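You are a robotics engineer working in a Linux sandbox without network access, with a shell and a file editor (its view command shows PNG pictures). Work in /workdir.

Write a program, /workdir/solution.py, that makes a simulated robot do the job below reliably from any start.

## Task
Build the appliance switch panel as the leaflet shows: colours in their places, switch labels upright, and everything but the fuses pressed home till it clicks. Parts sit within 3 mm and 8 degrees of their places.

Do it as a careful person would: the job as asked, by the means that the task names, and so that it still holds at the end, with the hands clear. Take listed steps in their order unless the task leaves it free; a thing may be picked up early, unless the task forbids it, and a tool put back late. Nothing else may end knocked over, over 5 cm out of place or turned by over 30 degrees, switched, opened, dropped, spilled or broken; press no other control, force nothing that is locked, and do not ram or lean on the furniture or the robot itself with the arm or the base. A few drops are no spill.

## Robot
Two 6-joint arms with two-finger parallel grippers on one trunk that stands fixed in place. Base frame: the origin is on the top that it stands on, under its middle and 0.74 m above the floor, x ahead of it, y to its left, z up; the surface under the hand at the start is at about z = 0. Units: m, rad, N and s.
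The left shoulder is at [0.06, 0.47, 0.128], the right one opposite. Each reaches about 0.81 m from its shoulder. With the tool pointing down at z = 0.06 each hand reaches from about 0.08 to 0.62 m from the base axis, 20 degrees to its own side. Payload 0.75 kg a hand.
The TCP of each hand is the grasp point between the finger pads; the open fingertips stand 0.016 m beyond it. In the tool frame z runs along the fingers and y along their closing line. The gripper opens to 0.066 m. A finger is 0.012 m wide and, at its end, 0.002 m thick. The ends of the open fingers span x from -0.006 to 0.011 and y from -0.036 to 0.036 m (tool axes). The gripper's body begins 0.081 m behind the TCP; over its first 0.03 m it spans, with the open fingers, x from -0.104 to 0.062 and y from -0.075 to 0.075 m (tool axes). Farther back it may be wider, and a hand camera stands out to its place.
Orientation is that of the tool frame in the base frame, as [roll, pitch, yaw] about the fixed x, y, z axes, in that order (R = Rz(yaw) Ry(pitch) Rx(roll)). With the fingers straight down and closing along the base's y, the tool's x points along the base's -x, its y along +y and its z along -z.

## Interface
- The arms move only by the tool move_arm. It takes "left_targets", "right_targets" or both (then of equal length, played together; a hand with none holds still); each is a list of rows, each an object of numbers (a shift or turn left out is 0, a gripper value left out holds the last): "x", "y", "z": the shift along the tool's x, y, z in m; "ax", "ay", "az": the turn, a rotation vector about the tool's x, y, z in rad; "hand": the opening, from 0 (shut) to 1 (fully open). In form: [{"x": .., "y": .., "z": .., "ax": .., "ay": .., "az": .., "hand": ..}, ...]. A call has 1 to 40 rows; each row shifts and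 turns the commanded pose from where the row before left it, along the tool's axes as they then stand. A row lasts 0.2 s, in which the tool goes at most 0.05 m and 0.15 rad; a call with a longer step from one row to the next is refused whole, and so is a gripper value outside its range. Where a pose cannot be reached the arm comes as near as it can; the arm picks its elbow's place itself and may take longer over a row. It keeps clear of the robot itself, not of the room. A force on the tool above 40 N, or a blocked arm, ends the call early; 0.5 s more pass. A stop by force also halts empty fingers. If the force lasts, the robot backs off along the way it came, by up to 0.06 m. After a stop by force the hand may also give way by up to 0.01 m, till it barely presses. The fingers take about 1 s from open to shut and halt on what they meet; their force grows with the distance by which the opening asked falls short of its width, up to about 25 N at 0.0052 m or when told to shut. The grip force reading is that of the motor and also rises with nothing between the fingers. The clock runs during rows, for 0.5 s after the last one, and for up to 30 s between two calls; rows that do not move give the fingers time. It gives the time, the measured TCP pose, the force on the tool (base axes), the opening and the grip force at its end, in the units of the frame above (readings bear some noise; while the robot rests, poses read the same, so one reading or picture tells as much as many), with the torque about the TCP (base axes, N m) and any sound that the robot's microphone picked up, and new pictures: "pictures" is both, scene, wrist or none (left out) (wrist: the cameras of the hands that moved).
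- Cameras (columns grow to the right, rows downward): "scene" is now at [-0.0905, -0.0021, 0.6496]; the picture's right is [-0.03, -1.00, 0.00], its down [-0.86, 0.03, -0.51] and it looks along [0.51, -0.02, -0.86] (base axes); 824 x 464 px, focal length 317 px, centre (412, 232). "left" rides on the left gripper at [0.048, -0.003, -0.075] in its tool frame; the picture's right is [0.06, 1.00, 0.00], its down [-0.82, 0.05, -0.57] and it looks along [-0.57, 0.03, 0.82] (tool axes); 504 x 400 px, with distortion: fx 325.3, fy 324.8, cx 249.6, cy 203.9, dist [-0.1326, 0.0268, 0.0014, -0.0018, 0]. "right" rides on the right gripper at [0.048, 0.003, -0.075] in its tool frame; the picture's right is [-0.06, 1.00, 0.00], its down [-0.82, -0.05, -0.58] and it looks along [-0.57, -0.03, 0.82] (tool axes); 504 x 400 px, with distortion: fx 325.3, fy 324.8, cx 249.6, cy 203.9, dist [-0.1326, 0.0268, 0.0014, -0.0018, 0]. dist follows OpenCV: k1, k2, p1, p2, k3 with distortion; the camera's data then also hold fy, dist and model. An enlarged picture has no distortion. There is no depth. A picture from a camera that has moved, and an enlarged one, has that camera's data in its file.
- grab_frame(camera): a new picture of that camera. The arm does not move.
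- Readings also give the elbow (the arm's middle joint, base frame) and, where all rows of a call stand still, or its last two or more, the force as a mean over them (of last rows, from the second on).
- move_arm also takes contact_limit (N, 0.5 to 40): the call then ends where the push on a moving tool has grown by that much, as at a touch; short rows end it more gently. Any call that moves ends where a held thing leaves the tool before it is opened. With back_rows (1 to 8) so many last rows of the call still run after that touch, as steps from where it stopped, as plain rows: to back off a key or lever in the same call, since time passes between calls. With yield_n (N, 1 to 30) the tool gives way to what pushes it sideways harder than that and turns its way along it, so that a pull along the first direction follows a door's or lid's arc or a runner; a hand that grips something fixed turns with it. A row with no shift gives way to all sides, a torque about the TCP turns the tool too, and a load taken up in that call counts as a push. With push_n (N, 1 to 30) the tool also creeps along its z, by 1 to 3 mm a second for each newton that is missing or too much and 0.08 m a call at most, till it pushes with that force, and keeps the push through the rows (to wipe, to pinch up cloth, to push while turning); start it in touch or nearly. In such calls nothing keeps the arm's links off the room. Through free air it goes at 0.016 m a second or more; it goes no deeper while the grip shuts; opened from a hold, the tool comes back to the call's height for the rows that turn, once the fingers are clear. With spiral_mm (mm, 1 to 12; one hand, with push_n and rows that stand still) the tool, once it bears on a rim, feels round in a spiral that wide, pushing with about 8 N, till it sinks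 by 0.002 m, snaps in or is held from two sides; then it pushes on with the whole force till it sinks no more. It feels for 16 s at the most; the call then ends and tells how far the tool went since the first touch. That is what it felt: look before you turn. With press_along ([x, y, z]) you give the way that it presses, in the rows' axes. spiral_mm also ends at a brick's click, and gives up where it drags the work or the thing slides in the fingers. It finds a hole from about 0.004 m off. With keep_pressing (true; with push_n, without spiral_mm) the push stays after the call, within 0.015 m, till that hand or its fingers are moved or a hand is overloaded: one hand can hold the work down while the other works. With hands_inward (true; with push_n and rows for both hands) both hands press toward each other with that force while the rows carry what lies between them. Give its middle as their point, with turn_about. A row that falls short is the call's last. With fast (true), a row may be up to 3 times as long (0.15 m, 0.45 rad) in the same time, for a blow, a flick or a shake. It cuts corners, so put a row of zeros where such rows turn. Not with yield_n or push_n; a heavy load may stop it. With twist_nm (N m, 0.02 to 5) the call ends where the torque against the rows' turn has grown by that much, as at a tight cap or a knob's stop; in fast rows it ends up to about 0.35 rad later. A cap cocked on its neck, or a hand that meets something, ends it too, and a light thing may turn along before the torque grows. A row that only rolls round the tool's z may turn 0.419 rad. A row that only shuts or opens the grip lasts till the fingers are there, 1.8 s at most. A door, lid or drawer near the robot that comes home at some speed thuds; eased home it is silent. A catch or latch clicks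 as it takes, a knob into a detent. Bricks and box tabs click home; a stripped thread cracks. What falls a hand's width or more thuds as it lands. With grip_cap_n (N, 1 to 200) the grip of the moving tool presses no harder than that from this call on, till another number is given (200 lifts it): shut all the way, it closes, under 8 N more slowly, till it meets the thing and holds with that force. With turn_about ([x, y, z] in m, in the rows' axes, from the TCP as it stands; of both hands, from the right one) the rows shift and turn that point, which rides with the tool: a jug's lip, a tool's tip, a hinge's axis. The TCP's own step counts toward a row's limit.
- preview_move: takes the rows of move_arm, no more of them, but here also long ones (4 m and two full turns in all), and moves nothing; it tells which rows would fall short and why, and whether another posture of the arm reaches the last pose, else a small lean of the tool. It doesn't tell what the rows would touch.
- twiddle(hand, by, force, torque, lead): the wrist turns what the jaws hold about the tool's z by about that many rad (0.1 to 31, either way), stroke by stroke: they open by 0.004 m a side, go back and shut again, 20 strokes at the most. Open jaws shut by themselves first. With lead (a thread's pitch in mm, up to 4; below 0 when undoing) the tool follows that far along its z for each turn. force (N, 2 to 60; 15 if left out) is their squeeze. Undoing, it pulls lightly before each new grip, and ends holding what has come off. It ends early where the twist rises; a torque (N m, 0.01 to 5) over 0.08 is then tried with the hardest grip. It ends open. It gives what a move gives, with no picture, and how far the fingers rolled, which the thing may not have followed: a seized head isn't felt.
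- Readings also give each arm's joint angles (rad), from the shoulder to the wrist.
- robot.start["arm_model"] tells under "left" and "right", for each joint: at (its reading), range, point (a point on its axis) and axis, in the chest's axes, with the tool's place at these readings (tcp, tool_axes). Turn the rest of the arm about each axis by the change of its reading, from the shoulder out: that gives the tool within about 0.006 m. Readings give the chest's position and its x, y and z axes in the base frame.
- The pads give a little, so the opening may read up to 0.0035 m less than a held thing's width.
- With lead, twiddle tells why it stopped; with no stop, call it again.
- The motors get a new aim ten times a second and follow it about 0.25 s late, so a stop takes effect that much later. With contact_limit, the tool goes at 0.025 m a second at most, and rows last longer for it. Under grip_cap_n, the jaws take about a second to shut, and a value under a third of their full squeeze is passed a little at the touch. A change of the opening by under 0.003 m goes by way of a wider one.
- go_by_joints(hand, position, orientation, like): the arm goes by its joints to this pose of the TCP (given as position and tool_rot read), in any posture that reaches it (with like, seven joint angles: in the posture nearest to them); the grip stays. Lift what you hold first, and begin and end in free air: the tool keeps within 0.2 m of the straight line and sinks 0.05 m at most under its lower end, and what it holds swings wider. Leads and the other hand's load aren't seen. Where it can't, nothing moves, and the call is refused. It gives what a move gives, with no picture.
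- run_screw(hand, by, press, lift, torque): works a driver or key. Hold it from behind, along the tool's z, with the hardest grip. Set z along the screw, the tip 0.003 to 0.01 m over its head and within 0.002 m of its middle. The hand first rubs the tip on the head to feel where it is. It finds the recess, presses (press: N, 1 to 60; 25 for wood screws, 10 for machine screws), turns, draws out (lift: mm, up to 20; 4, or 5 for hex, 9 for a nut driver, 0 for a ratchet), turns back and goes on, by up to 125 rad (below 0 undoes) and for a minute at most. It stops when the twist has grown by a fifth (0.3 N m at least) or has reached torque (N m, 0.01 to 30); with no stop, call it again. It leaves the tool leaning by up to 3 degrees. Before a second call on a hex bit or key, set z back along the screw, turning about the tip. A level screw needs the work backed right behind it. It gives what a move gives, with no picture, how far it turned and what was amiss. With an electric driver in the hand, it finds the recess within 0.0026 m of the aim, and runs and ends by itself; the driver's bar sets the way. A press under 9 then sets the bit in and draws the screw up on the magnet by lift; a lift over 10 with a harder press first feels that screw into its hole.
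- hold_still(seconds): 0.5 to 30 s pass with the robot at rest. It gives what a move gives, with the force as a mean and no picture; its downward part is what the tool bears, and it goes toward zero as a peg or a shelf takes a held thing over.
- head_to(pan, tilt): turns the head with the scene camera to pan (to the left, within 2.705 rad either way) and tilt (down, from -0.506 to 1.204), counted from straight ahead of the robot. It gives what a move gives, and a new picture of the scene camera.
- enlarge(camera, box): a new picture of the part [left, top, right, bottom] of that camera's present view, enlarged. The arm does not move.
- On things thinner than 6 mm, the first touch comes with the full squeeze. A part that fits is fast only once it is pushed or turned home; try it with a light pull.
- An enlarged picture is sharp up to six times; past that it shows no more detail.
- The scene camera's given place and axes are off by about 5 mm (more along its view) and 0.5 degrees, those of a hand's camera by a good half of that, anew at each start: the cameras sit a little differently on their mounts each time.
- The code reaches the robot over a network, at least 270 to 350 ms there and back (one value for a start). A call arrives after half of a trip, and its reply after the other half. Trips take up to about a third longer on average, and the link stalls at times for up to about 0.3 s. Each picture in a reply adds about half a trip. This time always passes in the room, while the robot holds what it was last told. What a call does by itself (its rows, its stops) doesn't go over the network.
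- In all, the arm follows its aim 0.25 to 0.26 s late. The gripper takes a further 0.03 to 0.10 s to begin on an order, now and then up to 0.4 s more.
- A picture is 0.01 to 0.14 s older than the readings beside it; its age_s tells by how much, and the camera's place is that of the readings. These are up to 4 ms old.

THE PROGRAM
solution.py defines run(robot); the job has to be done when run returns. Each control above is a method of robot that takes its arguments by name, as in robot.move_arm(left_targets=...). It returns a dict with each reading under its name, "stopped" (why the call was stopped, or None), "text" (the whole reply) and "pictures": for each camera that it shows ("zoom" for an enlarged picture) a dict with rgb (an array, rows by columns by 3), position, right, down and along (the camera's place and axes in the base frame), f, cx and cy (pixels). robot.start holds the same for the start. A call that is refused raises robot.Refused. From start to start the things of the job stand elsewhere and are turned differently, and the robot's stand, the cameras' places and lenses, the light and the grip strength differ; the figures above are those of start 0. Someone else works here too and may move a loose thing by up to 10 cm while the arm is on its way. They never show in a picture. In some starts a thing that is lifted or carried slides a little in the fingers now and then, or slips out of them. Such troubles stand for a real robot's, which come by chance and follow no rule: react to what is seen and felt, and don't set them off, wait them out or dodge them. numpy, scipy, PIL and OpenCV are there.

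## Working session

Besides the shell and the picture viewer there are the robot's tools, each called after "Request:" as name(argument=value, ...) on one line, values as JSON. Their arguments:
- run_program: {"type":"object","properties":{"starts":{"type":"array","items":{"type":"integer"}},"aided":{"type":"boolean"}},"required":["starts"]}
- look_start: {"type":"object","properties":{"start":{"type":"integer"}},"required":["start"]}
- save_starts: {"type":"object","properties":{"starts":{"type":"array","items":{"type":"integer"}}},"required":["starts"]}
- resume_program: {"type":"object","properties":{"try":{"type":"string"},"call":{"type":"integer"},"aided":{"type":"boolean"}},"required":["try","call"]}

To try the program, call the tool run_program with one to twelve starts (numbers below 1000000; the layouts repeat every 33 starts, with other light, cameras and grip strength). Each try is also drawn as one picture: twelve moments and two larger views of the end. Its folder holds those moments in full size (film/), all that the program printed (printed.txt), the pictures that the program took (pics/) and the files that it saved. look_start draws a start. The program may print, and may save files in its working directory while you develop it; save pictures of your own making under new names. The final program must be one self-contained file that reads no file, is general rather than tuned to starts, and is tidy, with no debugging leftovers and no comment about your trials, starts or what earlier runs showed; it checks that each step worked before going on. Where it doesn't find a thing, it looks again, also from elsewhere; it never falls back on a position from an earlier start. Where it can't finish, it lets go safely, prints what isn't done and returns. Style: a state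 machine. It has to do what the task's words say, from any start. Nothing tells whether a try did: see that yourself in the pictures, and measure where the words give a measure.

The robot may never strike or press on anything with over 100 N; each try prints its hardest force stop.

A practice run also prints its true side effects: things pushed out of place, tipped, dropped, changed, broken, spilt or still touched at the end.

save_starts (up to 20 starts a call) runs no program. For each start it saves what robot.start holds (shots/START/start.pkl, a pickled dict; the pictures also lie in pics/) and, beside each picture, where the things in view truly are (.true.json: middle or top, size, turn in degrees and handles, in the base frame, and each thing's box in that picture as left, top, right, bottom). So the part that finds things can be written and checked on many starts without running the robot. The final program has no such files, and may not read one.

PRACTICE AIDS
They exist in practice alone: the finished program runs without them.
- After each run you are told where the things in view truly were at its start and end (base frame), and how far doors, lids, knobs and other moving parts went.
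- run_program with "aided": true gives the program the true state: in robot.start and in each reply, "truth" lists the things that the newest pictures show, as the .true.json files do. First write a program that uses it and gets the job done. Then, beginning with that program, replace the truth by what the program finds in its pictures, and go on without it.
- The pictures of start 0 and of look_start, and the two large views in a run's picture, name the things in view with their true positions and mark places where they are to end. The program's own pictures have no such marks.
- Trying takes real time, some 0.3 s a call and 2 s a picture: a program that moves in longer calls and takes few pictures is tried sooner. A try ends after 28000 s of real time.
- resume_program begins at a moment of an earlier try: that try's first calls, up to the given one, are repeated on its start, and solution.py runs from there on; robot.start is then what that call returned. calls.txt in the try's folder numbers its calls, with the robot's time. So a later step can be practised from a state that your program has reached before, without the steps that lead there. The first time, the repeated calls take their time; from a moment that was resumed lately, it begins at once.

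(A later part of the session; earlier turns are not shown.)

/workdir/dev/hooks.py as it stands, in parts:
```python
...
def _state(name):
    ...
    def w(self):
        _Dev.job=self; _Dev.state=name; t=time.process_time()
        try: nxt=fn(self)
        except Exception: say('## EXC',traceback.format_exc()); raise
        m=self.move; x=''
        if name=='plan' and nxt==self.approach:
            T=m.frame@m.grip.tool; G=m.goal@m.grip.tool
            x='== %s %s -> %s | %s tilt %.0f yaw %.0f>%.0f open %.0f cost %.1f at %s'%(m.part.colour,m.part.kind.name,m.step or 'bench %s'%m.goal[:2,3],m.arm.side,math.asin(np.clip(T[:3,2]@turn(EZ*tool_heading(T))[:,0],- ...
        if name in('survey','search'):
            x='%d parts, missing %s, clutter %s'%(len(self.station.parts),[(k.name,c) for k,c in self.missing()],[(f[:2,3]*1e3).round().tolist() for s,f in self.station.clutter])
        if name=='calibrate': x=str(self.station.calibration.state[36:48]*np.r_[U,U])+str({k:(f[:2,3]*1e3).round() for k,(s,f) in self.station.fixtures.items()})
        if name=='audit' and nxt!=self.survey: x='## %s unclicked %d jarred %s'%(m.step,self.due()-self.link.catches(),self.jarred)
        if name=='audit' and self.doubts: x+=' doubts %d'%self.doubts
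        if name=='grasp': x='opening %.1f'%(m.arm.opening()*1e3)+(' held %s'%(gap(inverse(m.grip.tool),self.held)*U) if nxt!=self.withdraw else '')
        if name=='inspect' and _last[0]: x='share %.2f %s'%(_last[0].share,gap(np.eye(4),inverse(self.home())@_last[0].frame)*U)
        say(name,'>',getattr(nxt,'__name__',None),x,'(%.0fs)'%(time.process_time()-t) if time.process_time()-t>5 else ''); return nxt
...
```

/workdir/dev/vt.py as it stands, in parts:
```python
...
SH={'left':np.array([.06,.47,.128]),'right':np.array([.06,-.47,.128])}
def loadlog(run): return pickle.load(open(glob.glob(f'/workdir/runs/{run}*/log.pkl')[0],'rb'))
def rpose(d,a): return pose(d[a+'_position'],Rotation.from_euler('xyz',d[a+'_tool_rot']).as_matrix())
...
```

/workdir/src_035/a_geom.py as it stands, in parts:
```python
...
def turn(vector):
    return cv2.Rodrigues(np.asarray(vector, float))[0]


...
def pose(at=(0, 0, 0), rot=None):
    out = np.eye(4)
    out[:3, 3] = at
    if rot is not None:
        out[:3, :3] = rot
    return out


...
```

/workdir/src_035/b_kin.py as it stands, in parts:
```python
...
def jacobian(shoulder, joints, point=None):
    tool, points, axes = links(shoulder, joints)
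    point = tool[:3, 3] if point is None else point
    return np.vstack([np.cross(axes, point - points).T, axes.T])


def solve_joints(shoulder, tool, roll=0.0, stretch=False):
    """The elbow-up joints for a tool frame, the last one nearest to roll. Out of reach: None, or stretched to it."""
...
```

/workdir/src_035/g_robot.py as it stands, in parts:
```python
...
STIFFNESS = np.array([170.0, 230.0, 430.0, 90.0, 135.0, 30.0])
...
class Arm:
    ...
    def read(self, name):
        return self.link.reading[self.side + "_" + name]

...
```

View /workdir/dev/m.png

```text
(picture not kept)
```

```bash
cd /workdir; for k in 73 81 84 100 101 108 111 113 116 118; do echo "== $k"; grep -E "## push cap|## off|loosen >|!! heard: .*pop" runs/035_start$k/log.txt | sed -E 's/ ## push//; s/## off wind.*went/went/; s/ +/ /g' | cut -c1-90 | head -24 | paste -sd' ' | cut -c1-1500; done
```

```text
== 73
[650] !! heard: snap, pop [650] cap 45 l tilt 1 elb 0.97 owed 1 steps 6 S1P1 push 7.8 [652] went [-1. 0.5 20.5]  [674] !! heard: snap, pop [677] loosen > hover  [692] cap 45 l tilt 1 elb 0.94 owed 1 steps 9 S1P0 push 3.8 [694] went [ 1.3 -0.1 10.5]  [748] cap -45 r tilt 0 elb 0.95 owed 1 steps 13 S1P0 push 10.2 [750] went [ 0.7 -0.5 17.3]  [799] cap 15 l tilt 5 elb 0.92 owed 1 steps 7 S1P0 push 3.0 [801] went [-0.4 -1. 20.3]  [851] cap -15 r tilt 6 elb 0.92 owed 1 steps 12 S1P0 push 9.4 [853] !! heard: pop [853] went [-0.8 -1.5 15.7] pop [864] !! heard: pop [866] !! heard: pop, pop [873] !! heard: pop [878] loosen > hover  [895] cap -15 r tilt 6 elb 0.91 owed 1 steps 11 S1P0 push 7.0 [897] went [ 0.7 0.4 14.2] 
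== 81
[690] cap 45 r tilt 2 elb 0.96 owed 1 steps 11 S1P0 push 9.4 [691] !! heard: pop [692] went [-1. 0.5 14.6] hold:pop  [703] !! heard: pop [706] !! heard: pop, snap [710] !! heard: pop [713] !! heard: pop [717] loosen > hover  [734] cap 45 r tilt 3 elb 0.96 owed 1 steps 11 S1P0 push 10.2 [736] went [0.4 0.1 7.2]  [790] cap -45 r tilt 1 elb 1.39 owed 1 steps 15 S1P0 push 10.2 [792] went [-0.6 -0.2 12.9]  [846] cap 15 r tilt 1 elb 1.08 owed 1 steps 14 S1P0 push 10.2 [848] went [-1.1 -1.8 10.8]  [912] cap -15 r tilt 0 elb 1.25 owed 1 steps 21 S1P0 push 13.4 [914] went [ 0.8 1.1 14.5] 
== 84
[721] cap 45 l tilt 0 elb 0.89 owed 1 steps 5 S1P0 push 3.0 [723] went [-0.1 0.1 13.7]  [776] cap -45 r tilt 1 elb 0.94 owed 1 steps 11 S1P0 push 9.4 [778] went [ 0.3 0.6 12.2]  [826] !! heard: snap, pop [826] cap 15 l tilt 7 elb 0.93 owed 1 steps 12 S1P1 push 7.8 [828] went [ 0.7 -0.3 14.9]  [837] !! heard: pop, snap [840] !! heard: pop [841] !! heard: pop [846] !! heard: pop, snap [847] !! heard: pop [852] loosen > hover  [878] cap 15 l tilt 8 elb 0.92 owed 3 steps 20 S3P0 push 13.4 [880] went [-1. -0.1 10.7]  [934] !! heard: snap, pop [934] cap -15 r tilt 8 elb 0.93 owed 1 steps 9 S1P1 push 6.2 [936] went [-0.4 0.3 12.6]  [958] !! heard: pop, pop [961] loosen > hover  [980] cap -15 r tilt 8 elb 0.92 owed 3 steps 13 S3P0 push 9.4 [982] !! heard: pop [982] went [-0.4 0.2 13.2] pop [992] !! heard: pop, pop
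== 100
[709] cap 45 r tilt 0 elb 1.00 owed 1 steps 15 S1P0 push 11.0 [711] went [-0.8 -0.5 13.6]  [762] cap -45 r tilt 0 elb 1.42 owed 1 steps 11 S1P0 push 7.0 [764] went [ 0.3 0.1 14.2]  [826] cap 15 r tilt 1 elb 1.16 owed 1 steps 17 S1P0 push 11.0 [828] went [-1.4 0.6 15.1]  [878] cap -15 r tilt 0 elb 1.30 owed 1 steps 10 S1P0 push 6.2 [880] went [ 0.5 0.1 16.4] 
== 101
[664] cap 45 l tilt 0 elb 1.23 owed 1 steps 17 S1P0 push 12.6 [666] went [ 0.9 -0.4 17.4]  [725] cap -45 l tilt 9 elb 0.93 owed 1 steps 16 S1P0 push 12.6 [727] !! heard: pop [727] went [-2.8 -6. 12.9] pop [734] !! heard: pop, pop [739] !! heard: pop [746] loosen > hover  [759] cap -45 l tilt 10 elb 0.98 owed 1 steps 7 S1P0 push 5.4 [761] went [-0.8 0.1 18. ]  [815] cap 15 l tilt 1 elb 1.05 owed 1 steps 12 S1P0 push 8.6 [817] went [ 0.3 -0.1 15.2]  [873] cap -15 l tilt 1 elb 0.90 owed 1 steps 10 S1P0 push 7.8 [875] went [-0.2 -0. 16.3] 
== 108
[636] cap 45 r tilt 11 elb 0.96 owed 1 steps 3 S1P0 push 5.4 [638] went [-1.1 -0.1 10.8]  [690] cap -45 r tilt 0 elb 1.23 owed 1 steps 10 S1P0 push 7.0 [692] went [-0.5 -0.1 16.6]  [732] !! heard: snap, pop [732] cap 15 r tilt 3 elb 0.94 owed 1 steps 1 S1P1 push 4.6 [734] went [ 0.7 0.1 11.6]  [743] !! heard: snap, pop [745] !! heard: pop [747] !! heard: pop [753] loosen > hover  [770] cap 15 r tilt 3 elb 0.93 owed 3 steps 11 S3P0 push 7.8 [772] went [ 0.3 0.1 16.8]  [831] cap -15 r tilt 1 elb 1.05 owed 1 steps 16 S1P0 push 9.4 [833] went [ 0.7 -0.2 19.2] 
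== 111
[669] cap -45 r tilt 0 elb 0.96 owed 1 steps 5 S1P0 push 3.0 [671] went [-0.5 0.1 12.4]  [731] cap 15 l tilt 6 elb 0.95 owed 1 steps 18 S1P0 push 12.6 [733] !! heard: pop [733] went [ 0.2 -0.3 15.7] pop [743] !! heard: pop [745] !! heard: pop [746] !! heard: pop [752] !! heard: pop [757] loosen > hover  [779] cap 15 l tilt 5 elb 0.92 owed 2 steps 16 S2P0 push 11.0 [781] went [-1.3 -0.8 15.8]  [818] cap -15 r tilt 6 elb 0.92 owed 1 steps 0 S1P0 push 3.0 [820] went [-0. 0.1 11.3]  [876] cap 45 l tilt 1 elb 0.96 owed 1 steps 18 S1P0 push 11.8 [878] went [ 0.4 0.3 14.5] 
== 113
[686] !! heard: snap, pop [686] cap -45 r tilt 1 elb 0.95 owed 1 steps 15 S1P1 push 11.8 [688] went [-0.8 -0.1 13.3]  [695] !! heard: pop, pop [701] loosen > hover  [714] cap -45 r tilt 0 elb 0.97 owed 1 steps 7 S1P0 push 3.8 [716] went [ 0.8 0.3 12.8]  [758] cap 15 l tilt 6 elb 0.95 owed 1 steps 4 S1P0 push 6.2 [760] went [-1.7 0.2 18.2]  [806] cap -15 r tilt 6 elb 0.92 owed 1 steps 4 S1P0 push 6.2 [808] went [-1.2 0.7 10.9]  [851] cap 45 l tilt 0 elb 0.98 owed 1 steps 6 S1P0 push 3.8 [853] went [ 0.7 0.2 10.9] 
== 116
[655] cap 45 l tilt 1 elb 0.97 owed 1 steps 10 S1P0 push 7.8 [657] went [-0.8 2. 20.4]  [711] cap -45 r tilt 0 elb 0.97 owed 1 steps 8 S1P0 push 9.4 [713] !! heard: pop [713] went [-0.4 -1.7 17. ] pop [724] !! heard: pop [725] !! heard: pop [731] loosen > hover  [745] cap -45 r tilt 0 elb 0.95 owed 3 steps 8 S3P0 push 3.8 [747] went [ 0.4 0.3 15.1]  [800] cap 15 l tilt 5 elb 0.90 owed 1 steps 7 S1P0 push 3.8 [802] went [-0. 0. 18.4]  [849] cap -15 r tilt 6 elb 0.88 owed 1 steps 3 S1P0 push 3.8 [851] went [0.3 0.8 9.6] 
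== 118
[720] !! heard: snap, pop, pop [720] cap 45 r tilt 1 elb 1.01 owed 1 steps 12 S1P2 push 7.8 [722] went [ 0.5 -0.9 18.2] hold:snap  [735] !! heard: pop [744] !! heard: pop [747] loosen > hover  [765] cap 45 r tilt 0 elb 1.02 owed 3 steps 12 S3P0 push 10.2 [767] !! heard: pop [767] went [-1.3 0.3 18.1] pop [777] !! heard: pop [778] !! heard: snap, pop [782] loosen > hover  [819] !! heard: pop [823] loosen > hover  [858] !! heard: pop, snap, snap [860] !! heard: pop, pop [861] !! heard: pop [866] loosen > hover  [885] !! heard: snap, pop [885] cap 45 r tilt 0 elb 1.01 owed 3 steps 13 S2P1 push 8.6 [887] went [ 0.7 -0. 12.7]  [914] !! heard: pop, pop [919] loosen > hover  [953] !! heard: pop
```

```bash
cd /workdir; awk -F'[][]' '$2>=700' runs/035_start118/log.txt | grep -E "## push|!! heard|audit|plan >|## off|inspect >" | sed -E 's/ ## push//; s/## off wind.*went/went/; s/ +/ /g; s/!! heard: //; s/unclicked/uncl/; s/audit > //; s/black cap for place/cap/' | cut -c1-110 | head -150 | paste -sd'|' | fold -w 2500
```

```text
[702] inspect > hover share 0.80 [ 0.2 1.4 -0.5 0.8 -0.2 -0. ] |[720] snap, pop, pop|[720] cap 45 r tilt 1 elb 1.01 owed 1 steps 12 S1P2 push 7.8|[721] snap|[722] went [ 0.5 -0.9 18.2] hold:snap |[724] inspect > audit share 0.84 [ 0.1 1.2 -2.2 0.9 -0. -0. ] |[725] loosen ## cap 1 uncl 1 jarred {(37, 45)} |[735] pop|[744] pop|[756] snap, snap|[765] snap|[765] cap 45 r tilt 0 elb 1.02 owed 3 steps 12 S3P0 push 10.2|[767] pop|[767] went [-1.3 0.3 18.1] pop|[769] press > audit |[770] loosen ## blue barrel for place 2 uncl 1 jarred {(37, 45)} |[777] pop|[778] snap, pop|[799] barrel 15 r tilt 1 elb 1.23 owed 2 steps 11 S0P0 push 9.0|[804] press > audit |[805] loosen ## green barrel for place 3 uncl 2 jarred {(37, 45)} |[819] pop|[820] snap|[838] barrel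 -15 r tilt 1 elb 1.35 owed 2 steps 9 S0P0 push 9.0|[843] press > audit |[844] loosen ## cap 1 uncl 2 jarred {(37, 45)} |[858] pop, snap, snap|[860] pop, pop|[861] pop|[862] snap|[878] snap|[885] snap, pop|[885] cap 45 r tilt 0 elb 1.01 owed 3 steps 13 S2P1 push 8.6|[887] went [ 0.7 -0. 12.7] |[889] press > audit |[890] hover ## white fuse cover uncl 2 jarred {(37, 45)} |[902] snap|[902] fuse cover 0.0 r tilt 5 elb 1.38 owed 2 steps 8 S1P0 push 7.5|[906] press > audit |[907] loosen ## blue barrel for place 2 uncl 1 jarred {(37, 45)} |[914] pop, pop|[915] snap|[936] barrel 15 r tilt 1 elb 1.22 owed 2 steps 11 S0P0 push 9.0|[941] press > audit |[942] loosen ## green barrel for place 3 uncl 2 jarred {(37, 45)} |[953] pop|[968] snap, snap|[972] barrel -15 r tilt 1 elb 1.35 owed 3 steps 9 S2P0 push 9.0|[977] press > audit |[978] loosen ## cap 1 uncl 1 jarred {(37, 45)} |[986] pop|[987] pop|[988] snap|[992] pop, snap|[1012] snap|[1027] pop|[1027] cap 45 r tilt 1 elb 1.02 owed 2 steps 22 S1P1 push 15.0|[1029] snap|[1029] went [ 0.6 -0.2 12.9] snap|[1031] press > audit |[1032] hover ## white fuse cover uncl 1 jarred {(37, 45)} |[1045] fuse cover 0.0 r tilt 4 elb 1.39 owed 1 steps 9 S0P0 push 9.0|[1049] press > audit |[1050] hover ## blue barrel for place 2 uncl 1 jarred {(37, 45)} |[1067] barrel 15 r tilt 0 elb 1.23 owed 1 steps 11 S0P0 push 9.0|[1072] press > audit |[1073] loosen ## yellow barrel for place 4 uncl 1 jarred {(37, 45)} |[1080] pop|[1103] barrel -45 r tilt 2 elb 1.46 owed 2 steps 12 S0P0 push 9.0|[1108] press > audit |[1109] loosen ## blue barrel for place 2 uncl 2 jarred {(37, 45)} |[1116] pop|[1117] snap|[1142] barrel 15 r tilt 2 elb 1.21 owed 2 steps 9 S0P0 push 9.0|[1147] press > audit |[1148] loosen ## g
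reen barrel for place 3 uncl 2 jarred {(37, 45)} |[1155] pop|[1156] snap|[1182] barrel -15 r tilt 1 elb 1.35 owed 2 steps 10 S0P0 push 9.0|[1187] press > audit |[1188] loosen ## cap 1 uncl 2 jarred {(37, 45)} |[1222] snap|[1239] cap 45 r tilt 1 elb 1.01 owed 2 steps 23 S1P0 push 16.6|[1241] went [ 0.6 -2.2 9.5] |[1243] press > audit |[1243] survey doubts 1 |[1250] plan > approach == black cap -> cap 4 | right tilt 5 yaw -0>45 open 37 cost 0.0 at [ 400. -435. -4.] el|[1276] inspect > hover share 0.76 [ 0. 1.4 -0.6 1. -0. -0. ] |[1296] snap|[1296] cap -45 r tilt 1 elb 1.44 owed 1 steps 14 S1P0 push 9.4|[1298] went [-0.4 0.5 15.4] |[1300] inspect > audit share 0.79 [ 0.1 1.2 -2.3 1.2 -0. 0. ] |[1300] survey doubts 1 |[1307] plan > approach == black cap -> cap 2 | right tilt 5 yaw -0>75 open 37 cost 0.0 at [ 318. -436. -4.] el|[1336] inspect > hover share 0.80 [ 0.1 1. -0.3 0.9 0.1 -0. ] |[1359] snap|[1359] cap 15 r tilt 1 elb 1.17 owed 1 steps 17 S1P0 push 11.8|[1360] pop|[1361] went [ 0.7 -0.9 12. ] hold:pop |[1363] inspect > audit share 0.81 [ 0.5 1. -1.9 1.1 -0.4 0. ] |[1364] loosen ## cap 2 uncl 1 jarred {(37, 15)} doubts 1 |[1372] pop, pop|[1375] snap, snap|[1400] snap|[1400] cap 15 r tilt 1 elb 1.16 owed 1 steps 16 S1P0 push 11.0|[1402] went [-0.7 -0.2 12.6] |[1404] press > audit |[1404] survey doubts 1 |[1411] plan > approach == black cap -> cap 3 | right tilt -15 yaw -15>105 open 37 cost 1.3 at [ 190. -498. -5.|[1434] inspect > hover share 0.81 [-0.1 -0.1 0.1 -1.1 0.3 -0. ] |[1454] snap|[1454] cap -15 r tilt 1 elb 1.31 owed 1 steps 14 S1P0 push 9.4|[1456] pop|[1456] went [-0.9 0.1 13.7] pop|[1458] inspect > audit share 0.76 [ 0.7 0.2 -2.1 0.7 -1. 0. ] |[1459] loosen ## cap 3 uncl 1 jarred {(37, -15)} doubts 1 |[1469] pop, pop|[1470] snap|[1479] snap|[1500] pop, snap|[1500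] cap -15 r tilt 1 elb 1.31 owed 1 steps 13 S1P1 push 9.4|[1502] went [ 0.7 -1.1 15.3] |[1504] press > audit |[1505] loosen ## cap 3 uncl 1 jarred {(37, -15)} doubts 1 |[1519] pop, snap|[1520] pop, pop|[1537] snap, snap|[1548] snap|[1548] cap -15 r tilt 0 elb 1.32 owed 3 steps 17 S3P0 push 11.8|[1550] went [-0.6 -0.1 15.4] |[1552] press > audit |[1552] survey doubts 1 
```

```bash
cd /workdir; for k in 73 81 84 100 101 108 111 113 116; do grep -A1 -E "^\[[0-9]+\]   ramp" runs/035_start$k/log.txt | grep -B1 "## push cap" | grep -v '^--' | sed -E 's/ +/ /g' | paste - - | sed -E 's/\[[0-9]+\] ## push//' | awk -v k=$k '{n=NF; s=""; for(i=3;i<=NF;i++) s=s" "$i; print k,$1,substr(s,length(s)>250?length(s)-250:1)}'; done | head -60
```

```text
73 [650]  1.2,2.5,1.1/-1,-0 1.4,2.6,0.5/6,5 0.8,2.6,0.5/0,6 0.8,2.6,0.7/-5,0 0.9,2.6,0.6/-3,2 1.2,2.7,0.5/1,6 1.3,2.8,0.2/4,8 1.4,2.6,-0.7/3,11*snap+pop cap 45 l tilt 1 elb 0.97 owed 1 steps 6 S1P1 push 7.8
73 [692] 8,-0.3,5.5/2,1 0.1,-0.8,5.5/-4,-1 0.2,-0.7,5.5/0,1 -0.3,-0.2,4.8/-6,-1 0.1,0.0,1.6/-7,-1 0.3,0.2,1.5/-3,-0 0.5,0.2,1.2/0,1 -0.0,0.2,0.3/-2,2 0.2,0.3,0.3/-4,2 0.7,0.3,-0.1/2,8 0.4,0.4,1.4/-8,-2*snap cap 45 l tilt 1 elb 0.94 owed 1 steps 9 S1P0 push 3.8
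73 [748] 5,-0.4/5,10 -1.2,-0.5,-0.4/7,10 -1.1,-0.4,-0.3/6,10 -1.2,-0.4,-0.2/-0,6 -1.2,-0.3,-0.3/3,8 -1.2,-0.4,-0.3/1,8 -1.3,-0.5,-0.2/-1,7 -1.2,-0.5,-0.2/-3,5 -1.2,-0.5,-0.3/-3,6 -1.3,-0.3,-1.1/1,10*snap cap -45 r tilt 0 elb 0.95 owed 1 steps 13 S1P0 push 10.2
73 [799]  -0.7,-0.7,4.7/5,0 -1.0,-0.6,4.9/-3,-1 -1.2,-0.7,5.1/-0,0 -0.7,-0.9,5.2/-0,0 -1.7,-0.5,4.9/-7,-1 -1.0,-0.1,4.2/0,2 -1.7,-0.4,0.7/-4,0 -1.6,-0.3,0.6/-2,3 -1.8,-0.1,-0.5/4,11*snap cap 15 l tilt 5 elb 0.92 owed 1 steps 7 S1P0 push 3.0
73 [851] 0.4,0.4/4,4 -1.8,0.3,0.3/1,4 -1.9,0.2,0.2/4,6 -2.4,-0.0,0.2/0,3 -1.9,-0.1,0.1/5,6 -2.8,0.0,-0.8/6,10 -2.7,0.3,0.4/-6,2 -2.4,0.4,0.2/-6,1 -2.0,0.4,0.3/-0,4 -1.6,0.4,0.0/3,10 -1.9,0.2,-0.8/1,7*snap cap -15 r tilt 6 elb 0.92 owed 1 steps 12 S1P0 push 9.4
73 [895] 1,0 -1.7,0.4,2.0/-6,-1 -1.7,0.3,1.2/-4,-0 -1.7,0.3,0.9/-2,1 -1.7,0.5,0.2/-6,1 -1.7,0.5,0.1/-3,3 -2.4,0.9,1.0/-8,-2 -2.2,0.8,0.8/-6,-1 -1.9,-0.3,0.4/-2,1 -1.6,-0.3,0.1/1,3 -1.4,-0.4,-1.0/4,10*snap cap -15 r tilt 6 elb 0.91 owed 1 steps 11 S1P0 push 7.0
81 [690]  -0.1,-1.4,0.8/2,2 -0.2,-1.6,0.1/2,4 -0.3,-1.6,-0.1/2,6 -0.2,-1.7,-0.2/3,9 -0.9,-1.8,0.1/-6,2 -0.7,-1.7,0.1/-6,3 -0.6,-1.7,0.1/-5,4 -0.4,-1.6,-0.0/-4,6 -0.0,-1.5,-0.2/0,10 -0.1,-1.6,-1.2/2,12*snap cap 45 r tilt 2 elb 0.96 owed 1 steps 11 S1P0 push 9.4
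81 [734] 0.1,-0.2,0.1/2,3 -0.2,-0.3,0.1/-1,3 -0.5,-0.4,-0.4/6,9 -0.5,-0.2,-0.2/1,8 -0.4,-0.1,-0.1/-1,7 -0.4,-0.1,-0.1/-1,6 -0.5,-0.1,0.1/-7,2 -0.4,-0.1,0.0/-2,4 -0.4,-0.1,-0.1/-1,7 0.3,-0.3,-0.9/4,13*snap cap 45 r tilt 3 elb 0.96 owed 1 steps 11 S1P0 push 10.2
81 [790] 3,0.5/-0,1 0.9,-0.2,0.2/2,6 0.9,-0.2,0.2/-1,5 1.0,-0.2,0.3/-1,3 1.0,-0.2,0.3/-1,3 1.0,-0.2,0.3/-0,4 1.1,-0.4,0.3/-1,4 1.2,-0.5,0.1/2,8 1.2,-0.5,0.1/-1,7 1.1,-0.4,-0.0/4,10 0.8,-0.2,-0.7/3,6*snap cap -45 r tilt 1 elb 1.39 owed 1 steps 15 S1P0 push 10.2
81 [846] /-4,0 0.5,-1.1,-0.1/0,4 0.3,-1.1,-0.0/-5,1 0.5,-1.0,-0.0/-4,1 0.7,-1.0,-0.1/1,4 0.6,-1.0,-0.2/2,7 0.5,-0.9,-0.3/0,8 0.6,-1.0,-0.2/-4,5 0.6,-1.1,-0.2/-3,6 0.6,-1.1,-0.3/2,9 0.5,-0.9,-1.2/4,12*snap cap 15 r tilt 1 elb 1.08 owed 1 steps 14 S1P0 push 10.2
81 [912] ,4 0.8,-0.0,0.2/1,4 0.8,-0.0,0.2/2,5 0.8,-0.0,0.2/2,6 0.9,0.0,0.1/1,6 0.9,0.1,0.1/1,6 0.9,0.1,0.1/2,7 1.0,0.1,-0.1/5,10 1.0,0.1,-0.1/1,9 1.0,0.1,-0.1/1,9 1.0,0.0,-0.1/1,11 1.1,0.2,-0.8/1,13*snap cap -15 r tilt 0 elb 1.25 owed 1 steps 21 S1P0 push 13.4
84 [721]  1.7,0.2,4.3/-1,-1 1.8,0.1,4.8/-6,-1 1.8,0.1,4.7/-5,-1 1.7,0.4,0.9/-5,-1 1.8,0.5,0.7/-1,1 1.9,0.4,0.5/2,2 1.8,0.4,-0.9/6,12*snap cap 45 l tilt 0 elb 0.89 owed 1 steps 5 S1P0 push 3.0
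84 [776] -2.0,-1.4,0.3/-0,2 -1.7,-1.4,0.1/1,6 -1.7,-1.4,-0.0/1,7 -1.7,-1.4,-0.0/3,10 -2.1,-1.5,0.2/-6,3 -2.0,-1.5,0.2/-7,3 -1.8,-1.4,0.2/-6,4 -1.7,-1.4,0.1/-5,5 -1.7,-1.4,-0.0/0,8 -2.1,-1.6,-1.1/4,15*snap cap -45 r tilt 1 elb 0.94 owed 1 steps 11 S1P0 push 9.4
84 [826] 6.4/-2,0 -0.3,0.9,3.5/-4,0 -0.1,1.0,3.1/0,2 -0.3,1.2,0.6/-1,4 -0.3,1.2,0.5/-4,6 -1.8,1.0,1.5/-8,-1 -1.7,1.2,1.5/-3,0 -0.6,1.6,0.5/2,6 -0.5,1.5,0.5/-2,5 -0.5,1.5,0.3/4,9 -0.9,1.4,-0.6/3,12*snap+pop cap 15 l tilt 7 elb 0.93 owed 1 steps 12 S1P1 push 7.8
84 [878] -0.7,-2.0,0.5/-5,4 -0.7,-2.0,0.6/-7,2 -0.7,-2.1,0.6/-4,3 -0.4,-2.2,0.6/-7,4 -0.2,-2.9,0.6/-8,4 -0.1,-2.8,0.5/-1,8 -0.1,-2.8,0.4/-1,9 -0.6,-2.7,0.3/-7,6 -0.6,-2.7,0.2/-1,9 -0.2,-2.3,-0.4/1,10*snap cap 15 l tilt 8 elb 0.92 owed 3 steps 20 S3P0 push 13.4
84 [934] 9/-1,-0 1.5,0.6,6.7/4,2 0.8,0.6,5.4/2,2 0.3,0.2,4.6/0,1 -0.5,0.0,0.7/-5,1 -0.5,-0.1,0.6/-1,3 -0.3,-0.1,0.5/1,6 -0.1,-0.0,0.5/-1,5 -0.1,-0.1,0.5/-2,5 -0.1,-0.1,0.5/-1,6 -1.0,-0.1,-0.4/-1,6*snap+pop cap -15 r tilt 8 elb 0.93 owed 1 steps 9 S1P1 push 6.2
84 [980] -2,1 -0.9,1.4,0.4/-8,2*snap+snap -0.8,1.3,0.3/-1,5 -0.8,1.3,0.3/-3,3 -0.9,1.4,0.3/3,4 -0.9,1.5,0.3/-2,3 -1.0,1.6,0.3/1,5 -0.9,1.5,0.2/1,5 -0.9,1.5,0.3/-4,4 -0.9,1.4,0.1/4,8 -0.3,1.5,-0.5/5,9*snap cap -15 r tilt 8 elb 0.92 owed 3 steps 13 S3P0 push 9.4
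84 [1012]  -0.4,-0.1,1.6/1,1 -0.5,0.1,1.5/1,1 -0.5,-0.0,0.5/5,5 -0.4,-0.1,0.4/5,8 -1.4,0.2,1.1/-5,2 -1.4,0.4,1.1/-1,2 -1.3,0.3,1.0/-2,3 -0.5,0.0,0.6/3,7 -0.2,-0.1,0.4/4,9 -0.6,-0.0,-0.5/-2,7*snap cap -15 r tilt 8 elb 0.94 owed 1 steps 8 S1P0 push 8.6
100 [709] ,0.5/-1,4 -1.0,0.1,0.5/-3,4 -1.0,0.1,0.5/3,5 -0.9,-0.0,0.5/-3,3 -0.8,0.0,0.5/-1,4 -0.8,-0.0,0.4/1,7 -0.9,0.0,0.3/4,9 -0.9,0.0,0.3/-3,7 -0.9,0.0,0.3/-1,8 -1.0,-0.0,0.3/1,9 -1.1,-0.0,-0.9/5,14*snap cap 45 r tilt 0 elb 1.00 owed 1 steps 15 S1P0 push 11.0
100 [762] .9,-0.0,4.3/-1,-0 0.3,-0.2,3.0/2,2 0.3,-0.2,2.6/1,2 0.1,0.6,0.8/-0,1 -0.1,0.5,0.3/-1,2 -0.1,0.5,0.1/0,6 -0.1,0.5,0.2/-1,4 -0.1,0.5,0.2/-1,3 -0.1,0.5,0.1/2,5 0.0,0.5,0.0/3,8 -0.5,0.5,-1.0/3,9*snap cap -45 r tilt 0 elb 1.42 owed 1 steps 11 S1P0 push 7.0
100 [826]  -0.5,-0.6,0.1/-0,3 -0.5,-0.7,0.1/2,5 -0.5,-0.7,0.1/0,4 -0.5,-0.6,-0.0/2,5 -0.5,-0.6,-0.0/3,7 -0.3,-0.6,-0.1/3,9 -0.5,-0.6,-0.0/-3,6 -0.4,-0.5,-0.0/-1,5 -0.5,-0.5,-0.1/3,9 -0.4,-0.5,-0.9/4,9*snap cap 15 r tilt 1 elb 1.16 owed 1 steps 17 S1P0 push 11.0
100 [878] 5.4/-3,-1 1.5,0.1,5.3/2,1 1.4,0.1,3.9/-0,0 1.2,0.1,3.7/2,1 1.1,0.6,3.3/0,1 0.9,0.6,1.1/-1,1 0.7,0.6,0.6/1,2 0.6,0.7,0.2/-0,5 0.5,0.7,0.2/-0,5 0.5,0.7,0.2/2,5 0.6,0.7,0.2/2,7 0.4,0.7,-0.8/4,9*snap cap -15 r tilt 0 elb 1.30 owed 1 steps 10 S1P0 push 6.2
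101 [664] -0,2 -1.1,0.8,0.1/-2,0 -1.0,0.8,0.1/-4,0 -0.9,0.8,0.0/-1,2 -0.7,0.8,-0.1/-3,3 -0.7,0.8,-0.1/-1,5 -0.6,0.7,-0.4/2,10 -0.8,0.8,-0.2/-4,6 -0.7,0.7,-0.2/-3,6 -0.8,0.6,-0.3/0,9 -1.0,0.7,-1.4/3,10*snap cap 45 l tilt 0 elb 1.23 owed 1 steps 17 S1P0 push 12.6
101 [725] 0.5,0.2/-4,0 -0.9,-0.3,0.1/-0,1 -0.7,-0.4,-0.4/-2,6 -0.6,-0.5,-0.3/-1,6 -0.9,-0.8,-0.2/-2,5 -0.9,-0.8,-0.4/2,8 -0.9,-0.9,-0.4/-6,5 -0.7,-0.9,-0.4/-3,6 -0.4,-1.0,-0.5/2,10 -0.6,-0.8,-1.6/0,8*snap cap -45 l tilt 9 elb 0.93 owed 1 steps 16 S1P0 push 12.6
101 [759]  -0.2,0.0,6.7/-3,-1 -0.7,0.2,4.2/4,2 -0.7,0.2,3.8/2,2 -2.1,0.1,1.0/2,2 -2.2,0.2,0.6/-3,-0 -2.5,0.2,-0.5/4,9 -2.6,0.1,-0.5/5,9 -2.6,0.1,-0.7/5,11 -2.6,0.2,-1.4/6,10*snap cap -45 l tilt 10 elb 0.98 owed 1 steps 7 S1P0 push 5.4
101 [815] /-3,-0 -0.2,-0.4,2.9/0,1 -0.8,-0.5,0.2/-6,1 -0.8,-0.5,0.1/-1,4 -0.8,-0.5,0.1/1,3 -0.8,-0.5,0.1/1,4 -0.9,-0.5,0.2/-3,1 -0.9,-0.5,0.2/-2,2 -0.8,-0.4,0.1/0,4 -0.8,-0.5,0.0/1,6 -0.4,-0.3,-1.2/3,8*snap cap 15 l tilt 1 elb 1.05 owed 1 steps 12 S1P0 push 8.6
101 [873] ,1 -0.7,-0.0,2.9/3,1 -1.2,-0.3,1.8/-2,0 -1.2,-0.3,1.4/1,2 -1.3,-0.5,0.2/2,5 -1.2,-0.6,0.3/-2,3 -1.1,-0.6,0.1/3,9 -1.5,-0.6,0.3/-6,2 -1.5,-0.6,-0.0/3,9 -1.5,-0.6,-0.0/5,10 -1.6,-0.4,-0.9/4,12*snap cap -15 l tilt 1 elb 0.90 owed 1 steps 10 S1P0 push 7.8
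108 [636]  -0.2,0.1,0.6/0,3 -0.2,-0.1,0.4/0,6 -0.2,0.1,0.4/3,7 -0.2,0.0,0.3/1,7 -0.4,-0.1,-0.7/6,11*snap cap 45 r tilt 11 elb 0.96 owed 1 steps 3 S1P0 push 5.4
108 [690] ,1 -0.3,-1.3,4.4/2,1 -0.4,-1.4,3.9/1,1 -1.4,-1.5,0.8/1,1 -1.5,-1.6,0.6/-1,1 -1.5,-1.6,-0.1/4,9 -1.5,-1.6,-0.1/5,9 -1.6,-1.6,-0.1/5,9 -1.7,-1.7,-0.1/4,8 -1.7,-1.7,-0.1/4,9 -2.1,-1.6,-1.1/6,10*snap cap -45 r tilt 0 elb 1.23 owed 1 steps 10 S1P0 push 7.0
108 [732]  0.1,0.1,0.5/-1,3 0.3,0.1,0.4/-1,8 -0.2,-0.0,-0.7/1,9*snap+pop cap 15 r tilt 3 elb 0.94 owed 1 steps 1 S1P1 push 4.6
108 [770] ,4.8/0,1 -0.3,-0.1,4.1/-1,1 -0.8,-0.8,0.8/-1,2 -0.9,-1.0,0.7/-1,6*snap+snap -1.7,-0.9,1.6/-7,-1 -0.6,-1.2,1.3/-7,-2 -0.6,-1.2,1.2/-4,-0 -0.3,-1.4,0.4/4,8 -0.2,-1.4,0.3/5,10 -0.6,-1.1,-0.4/5,9*snap cap 15 r tilt 3 elb 0.93 owed 3 steps 11 S3P0 push 7.8
108 [831] -1.6,0.7,1.3/-4,-0 -1.7,0.6,0.7/0,1 -1.3,0.6,0.3/2,5 -1.4,0.6,0.4/1,4 -1.4,0.7,0.3/3,5 -1.4,0.7,0.3/2,5 -1.3,0.7,0.2/1,7 -1.4,0.7,0.3/1,6 -1.4,0.7,0.2/3,7 -1.3,0.6,0.2/1,7 -1.6,0.6,-0.6/5,12*snap cap -15 r tilt 1 elb 1.05 owed 1 steps 16 S1P0 push 9.4
111 [669]  0.9,0.4,1.8/-2,-0 1.0,0.5,1.7/-0,0 0.5,0.6,1.2/2,1 0.7,0.6,1.0/-0,1 0.1,0.5,0.6/-4,-0 0.2,0.4,0.4/-1,2 0.7,0.4,-1.1/4,8*snap cap -45 r tilt 0 elb 0.96 owed 1 steps 5 S1P0 push 3.0
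111 [731] 7 -1.8,0.3,-0.2/-3,3 -1.7,0.3,-0.0/-3,3 -1.5,0.3,-0.1/-1,4 -1.9,0.1,-0.1/-4,3 -1.8,0.1,-0.1/-3,3 -1.4,0.2,-0.2/0,7 -1.7,0.2,-0.3/-5,5 -1.6,0.3,-0.4/-0,7 -1.3,0.3,-0.5/0,10 -1.4,0.5,-1.6/5,15*snap cap 15 l tilt 6 elb 0.95 owed 1 steps 18 S1P0 push 12.6
111 [779] .9,0.2/-7,-1 -2.7,-0.9,0.2/-5,-0 -2.6,-0.9,0.0/-6,0 -2.2,-1.0,-0.2/-3,1 -2.0,-1.0,-0.3/-3,3 -1.6,-1.0,-0.5/-2,5 -1.9,-1.0,-0.5/-4,5 -1.9,-1.0,-0.5/-4,5 -1.7,-1.0,-0.7/1,8 -1.8,-0.7,-1.3/4,12*snap cap 15 l tilt 5 elb 0.92 owed 2 steps 16 S2P0 push 11.0
111 [818]  -1.9,-0.2,0.6/5,3 -1.9,-0.2,3.6/-6,-1*snap cap -15 r tilt 6 elb 0.92 owed 1 steps 0 S1P0 push 3.0
111 [876] ,1 -1.8,0.5,-0.1/-4,-0 -1.9,0.6,-0.1/-4,0 -1.9,0.6,-0.1/-1,1 -1.8,0.7,-0.3/0,4 -1.7,0.7,-0.2/-5,3 -2.0,0.7,-0.3/-3,4 -1.8,0.6,-0.3/-2,4 -1.7,0.6,-0.5/1,7 -1.2,0.6,-0.7/1,10 -1.4,0.9,-1.7/0,8*snap cap 45 l tilt 1 elb 0.96 owed 1 steps 18 S1P0 push 11.8
113 [686] -2.0,0.1,0.8/-7,-1 -1.7,0.1,0.7/-5,0 -0.4,0.1,0.5/0,4 -0.2,0.0,0.2/4,11 -0.3,-0.0,0.2/-0,10 -0.3,0.0,0.2/-4,8 -0.4,-0.0,0.3/-9,4 -0.3,-0.1,0.3/-4,6 -0.1,-0.0,0.1/1,11 -0.5,0.0,-0.8/1,12*snap+pop cap -45 r tilt 1 elb 0.95 owed 1 steps 15 S1P1 push 11.8
113 [714]  -0.9,-0.2,3.1/2,1 -1.1,-0.0,3.6/-6,-1 -1.4,-0.2,3.3/-1,0 -1.1,0.3,2.2/3,2 -1.5,-0.3,0.8/2,2 -1.6,-0.4,0.6/-2,4 -1.8,-0.3,0.5/-7,2 -1.8,-0.3,0.5/2,7 -2.2,-0.1,1.0/-7,-1*snap cap -45 r tilt 0 elb 0.97 owed 1 steps 7 S1P0 push 3.8
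113 [758]  -0.1,0.3,0.4/2,0 0.2,0.3,-0.2/6,4 0.3,0.4,-0.5/3,6 0.4,0.5,-0.6/4,7 0.3,0.4,-0.6/2,8 0.0,0.2,-1.6/7,9*snap cap 15 l tilt 6 elb 0.95 owed 1 steps 4 S1P0 push 6.2
113 [806]  -0.2,0.9,0.3/-2,0 -0.2,0.8,0.2/2,3 0.1,0.6,0.1/0,5 0.0,0.7,0.0/3,8 -0.1,0.7,-0.2/6,11 -0.6,0.7,-0.8/-1,4*snap cap -15 r tilt 6 elb 0.92 owed 1 steps 4 S1P0 push 6.2
113 [851]  -0.6,-0.0,3.7/2,1 -0.5,0.4,3.6/-2,0 -0.8,-0.2,2.4/3,1 -1.3,-0.4,2.3/-7,-1 -2.0,-0.5,-0.2/-4,-0 -1.9,-0.4,-0.3/-1,2 -1.6,-0.4,-0.4/1,7 -1.6,-0.4,0.2/-7,-1*snap cap 45 l tilt 0 elb 0.98 owed 1 steps 6 S1P0 push 3.8
116 [655] 6,3.7/4,1 -1.3,2.0,1.7/4,1 -2.1,1.4,1.4/-2,-0 -1.7,1.4,1.4/2,1 -1.9,1.6,-0.2/5,6 -1.7,1.6,-0.2/3,6 -1.7,1.6,-0.4/6,9 -1.7,1.6,-0.5/6,10 -1.8,1.5,-0.4/1,8 -1.9,1.6,-0.6/6,10 -2.3,1.4,-1.6/6,11*snap cap 45 l tilt 1 elb 0.97 owed 1 steps 10 S1P0 push 7.8
116 [711]  -0.8,-0.3,2.6/-2,-0 -1.2,-0.5,0.3/5,3 -0.9,-0.6,0.0/3,9 -1.3,-0.4,0.2/-4,4 -1.3,-0.4,0.0/4,7 -1.3,-0.4,0.0/3,9 -1.5,-0.4,0.2/-3,6 -1.5,-0.4,0.2/-1,6 -1.5,-0.4,0.1/1,8 -1.4,-0.5,-1.1/6,14*snap cap -45 r tilt 0 elb 0.97 owed 1 steps 8 S1P0 push 9.4
116 [745]  -0.6,3.0,0.5/3,1 -0.6,2.5,0.5/-2,-1 -0.5,2.4,0.6/-3,-1 -0.7,2.7,1.4/-2,-0 -0.8,2.7,1.2/1,1 -0.6,2.7,0.9/1,1 -0.6,2.6,0.2/-5,-1 -0.4,2.7,0.1/-8,0 -0.3,2.3,0.1/-3,4*snap+snap -0.1,2.7,1.1/-2,0*snap cap -45 r tilt 0 elb 0.95 owed 3 steps 8 S3P0 push 3.8
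116 [800]  1.2,1.1,9.8/-1,-1 1.4,1.2,7.8/5,1 1.0,1.3,7.5/0,1 0.7,1.4,7.1/-3,-0 0.0,1.5,5.7/2,2 -0.2,1.9,5.0/-1,1 -0.7,1.5,0.6/-4,0 -0.9,1.5,0.3/4,7 -0.8,1.5,-0.8/7,8*snap cap 15 l tilt 5 elb 0.90 owed 1 steps 7 S1P0 push 3.8
116 [849]  0.6,-0.3,0.7/1,2 0.5,-0.3,0.9/-7,-1 0.6,-0.3,0.9/-2,1 1.0,-0.3,0.6/3,5 0.9,-0.5,-0.5/-5,2*snap cap -15 r tilt 6 elb 0.88 owed 1 steps 3 S1P0 push 3.8
```

```bash
cd /workdir; cat > dev/cs.py <<'EOF'
import re,glob,sys,numpy as np
rows=[]
for a in sys.argv[1:]:
  for f in sorted(glob.glob(f'/workdir/runs/{a}*/log.txt')):
    t=open(f).read()
    for m in re.finditer(r'ramp (.*)\n\[(\d+)\]\s+## push cap (\S+) (\w) tilt (\d+) elb (\S+) owed (\d) steps (\d+) S(\d)P(\d) push (\S+)\n(?:.*!!.*\n)*.*## off(.*)',t):
        r=m[1].split(); z=[float(s.split('/')[0].split(',')[2]) for s in r]
        pop=int(m[10])>0 or 'pop' in m[12]; proud=z[-1]>z[-2]-.3
        rows.append((f.split('/')[3],int(m[2]),abs(int(m[3])),int(m[5]),float(m[6]),int(m[7]),int(m[10])>0,'hold:pop' in m[12],pop,proud))
A=np.array([r[2:] for r in rows],float)
def show(name,k): print('%-22s n %3d  pop %2d (ramp %2d hold %2d) proud %2d'%(name,k.sum(),A[k,6].sum(),A[k,4].sum(),A[k,5].sum(),A[k,7].sum()))
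for lo,hi in ((0,.93),(.93,.98),(.98,1.1),(1.1,1.3),(1.3,3)): show('elb %.2f-%.2f'%(lo,hi),(A[:,2]>=lo)&(A[:,2]<hi))
for lo,hi in ((0,3),(3,7),(7,40)): show('tilt %d-%d'%(lo,hi),(A[:,1]>=lo)&(A[:,1]<hi))
for y in (15,45): show('y %d'%y,A[:,0]==y)
EOF
python3 dev/cs.py 034 035; python3 - <<'EOF'
exec(open('/workdir/dev/vt.py').read())
np.set_printoptions(linewidth=200,suppress=True,precision=1,floatmode='fixed',sign=' ')
L=loadlog('035_start81'); a='right'; sh=SH[a]
i0=max(i for i,e in enumerate(L[:690]) if e['call']=='go_by_joints' and e['kw']['hand']==a)
aim=pose(L[i0]['kw']['position'],Rotation.from_euler('xyz',L[i0]['kw']['orientation']).as_matrix())
for e in L[i0+1:692]:
    for r in e['kw'].get(a+'_targets',[]) if e['call']=='move_arm' else []: aim=aim@pose([r.get(k,0) for k in 'xyz'],turn([r.get('a'+k,0) for k in 'xyz']))
    if e['n']>=673 and a+'_position' in e:
        q=solve_joints(sh,rpose(e,a),stretch=True); qa=solve_joints(sh,aim,q[5],stretch=True)
        if e['n']==673: q0=q
        W=np.r_[e.get(a+'_mean force',e[a+'_contact_force']),e[a+'_moment']]; W2=np.r_[e[a+'_contact_force'],e[a+'_moment']]; tau=jacobian(sh,q).T@W2
        print(e['n'],'aim',((qa-q0)*1e3)[[0,1,2,3,4]],'q',((q-q0)*1e3)[[0,1,2,3,4]],'tau/K',(-tau/STIFFNESS*1e3)[[1,2,4]],'F',W[:3],e.get('heard',''))
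EOF
```

```text
elb 0.00-0.93          n  12  pop  2 (ramp  0 hold  0) proud  1
elb 0.93-0.98          n  22  pop  9 (ramp  5 hold  1) proud  3
elb 0.98-1.10          n  14  pop  4 (ramp  3 hold  0) proud  3
elb 1.10-1.30          n  14  pop  2 (ramp  1 hold  1) proud  0
elb 1.30-3.00          n  27  pop  4 (ramp  1 hold  1) proud  1
tilt 0-3               n  68  pop 14 (ramp  7 hold  3) proud  7
tilt 3-7               n  13  pop  3 (ramp  1 hold  0) proud  1
tilt 7-40              n   8  pop  4 (ramp  2 hold  0) proud  0
y 15                   n  45  pop 11 (ramp  5 hold  1) proud  2
y 45                   n  44  pop 10 (ramp  5 hold  2) proud  6
673 aim [  4.0 -50.9   8.1   1.9  -9.7] q [ 0.0  0.0  0.0  0.0  0.0] tau/K [-3.4  0.7  4.6] F [ 0.2  0.6 -1.7] 
674 aim [  -1.5   64.1 -218.5   15.5  220.2] q [  -3.2  103.2 -240.8   13.1  238.3] tau/K [ 3.7  4.0  8.8] F [ 3.7  5.6  2.1] 
675 aim [   4.5   61.1 -147.1   15.4  151.3] q [  -0.4  102.2 -170.9   13.0  169.4] tau/K [ 6.5  4.3  7.0] F [ 3.2  4.8  1.8] 
676 aim [  -1.1   60.6 -121.3   15.5  125.9] q [  -2.9  102.4 -150.3   13.1  148.6] tau/K [ 2.0  3.2  7.4] F [ 3.2  4.7  1.0] 
677 aim [  -0.1   77.2 -134.2   13.6  136.5] q [  -3.2  102.2 -148.2   13.2  144.7] tau/K [-2.7 -1.8 -2.7] F [-1.1 -1.4 -0.2] 
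678 aim [  -0.1   77.2 -134.2   13.6  136.5] q [  -3.2  105.3 -150.4   12.1  146.8] tau/K [-2.8 -1.4 -1.5] F [-1.1 -1.7 -0.3] 
679 aim [  -0.1   81.9 -132.7   13.3  136.6] q [  -4.1  106.2 -152.3   11.9  153.8] tau/K [ -3.6  -4.7 -10.7] F [-2.7 -4.5 -1.0] 
680 aim [  -0.1   86.5 -131.3   13.0  136.8] q [  -4.1  106.3 -148.4   12.0  147.8] tau/K [ 3.6  2.2  2.8] F [ 0.6  1.4  1.8] 
681 aim [  -0.1   88.8 -130.6   12.9  136.8] q [  -3.8  106.0 -145.4   12.0  145.2] tau/K [ 5.5  3.0  3.6] F [ 1.1  2.1  1.9] 
682 aim [  -0.1   91.2 -129.9   12.8  136.8] q [  -3.8  107.4 -145.8   11.0  146.0] tau/K [ 11.2   4.4   2.7] F [ 1.7  1.9  3.8] 
683 aim [  -0.7   88.2 -126.8   11.9  135.9] q [  -3.9  107.1 -144.4   11.0  145.1] tau/K [ 16.8   5.6   1.1] F [ 1.2  1.2  6.5] 
684 aim [  -0.5   90.0 -126.2   12.0  135.8] q [  -3.9  105.9 -141.9   11.0  141.8] tau/K [ 19.8   6.9   2.1] F [ 2.0  2.5  8.6] 
685 aim [  -0.2   91.9 -125.6   12.1  135.9] q [  -4.1  106.9 -144.9   10.9  148.7] tau/K [  3.8  -2.3 -10.0] F [-3.2 -5.5  2.2] 
686 aim [   0.4   93.6 -125.5   12.5  134.7] q [  -3.1  107.7 -146.1    8.8  148.9] tau/K [ 6.6 -1.1 -9.6] F [-2.9 -4.9  3.1] 
687 aim [   0.8   95.4 -125.2   12.7  133.8] q [  -3.2  108.4 -147.2    8.8  149.4] tau/K [ 8.8  0.4 -7.2] F [-2.2 -4.7  3.9] 
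688 aim [   1.3   97.2 -124.9   13.0  133.1] q [  -3.0  109.2 -148.4    8.8  149.7] tau/K [13.5  2.3 -5.8] F [-1.8 -3.5  5.6] 
689 aim [   1.3   99.0 -124.4   12.9  132.8] q [  -2.8  109.2 -147.7    8.9  147.0] tau/K [ 23.2   7.4   0.6] F [ 0.6  0.1  9.9] 
690 aim [   1.1  100.9 -123.8   12.6  133.1] q [  -3.1  109.3 -144.5    8.9  143.8] tau/K [ 32.2  10.2   0.5] F [  1.4   1.1  12.1] snap
691 aim [   1.1  100.9 -123.8   12.6  133.1] q [  -3.2  108.0 -141.8    9.0  141.4] tau/K [27.3  8.4 -0.2] F [  1.3   0.7  12.8] pop
692 aim [   1.1   24.9 -123.8   12.6  133.2] q [  -2.4   76.7 -134.7    9.5  142.6] tau/K [-2.3  1.6  7.8] F [ 2.1  4.0 -1.3] 
```

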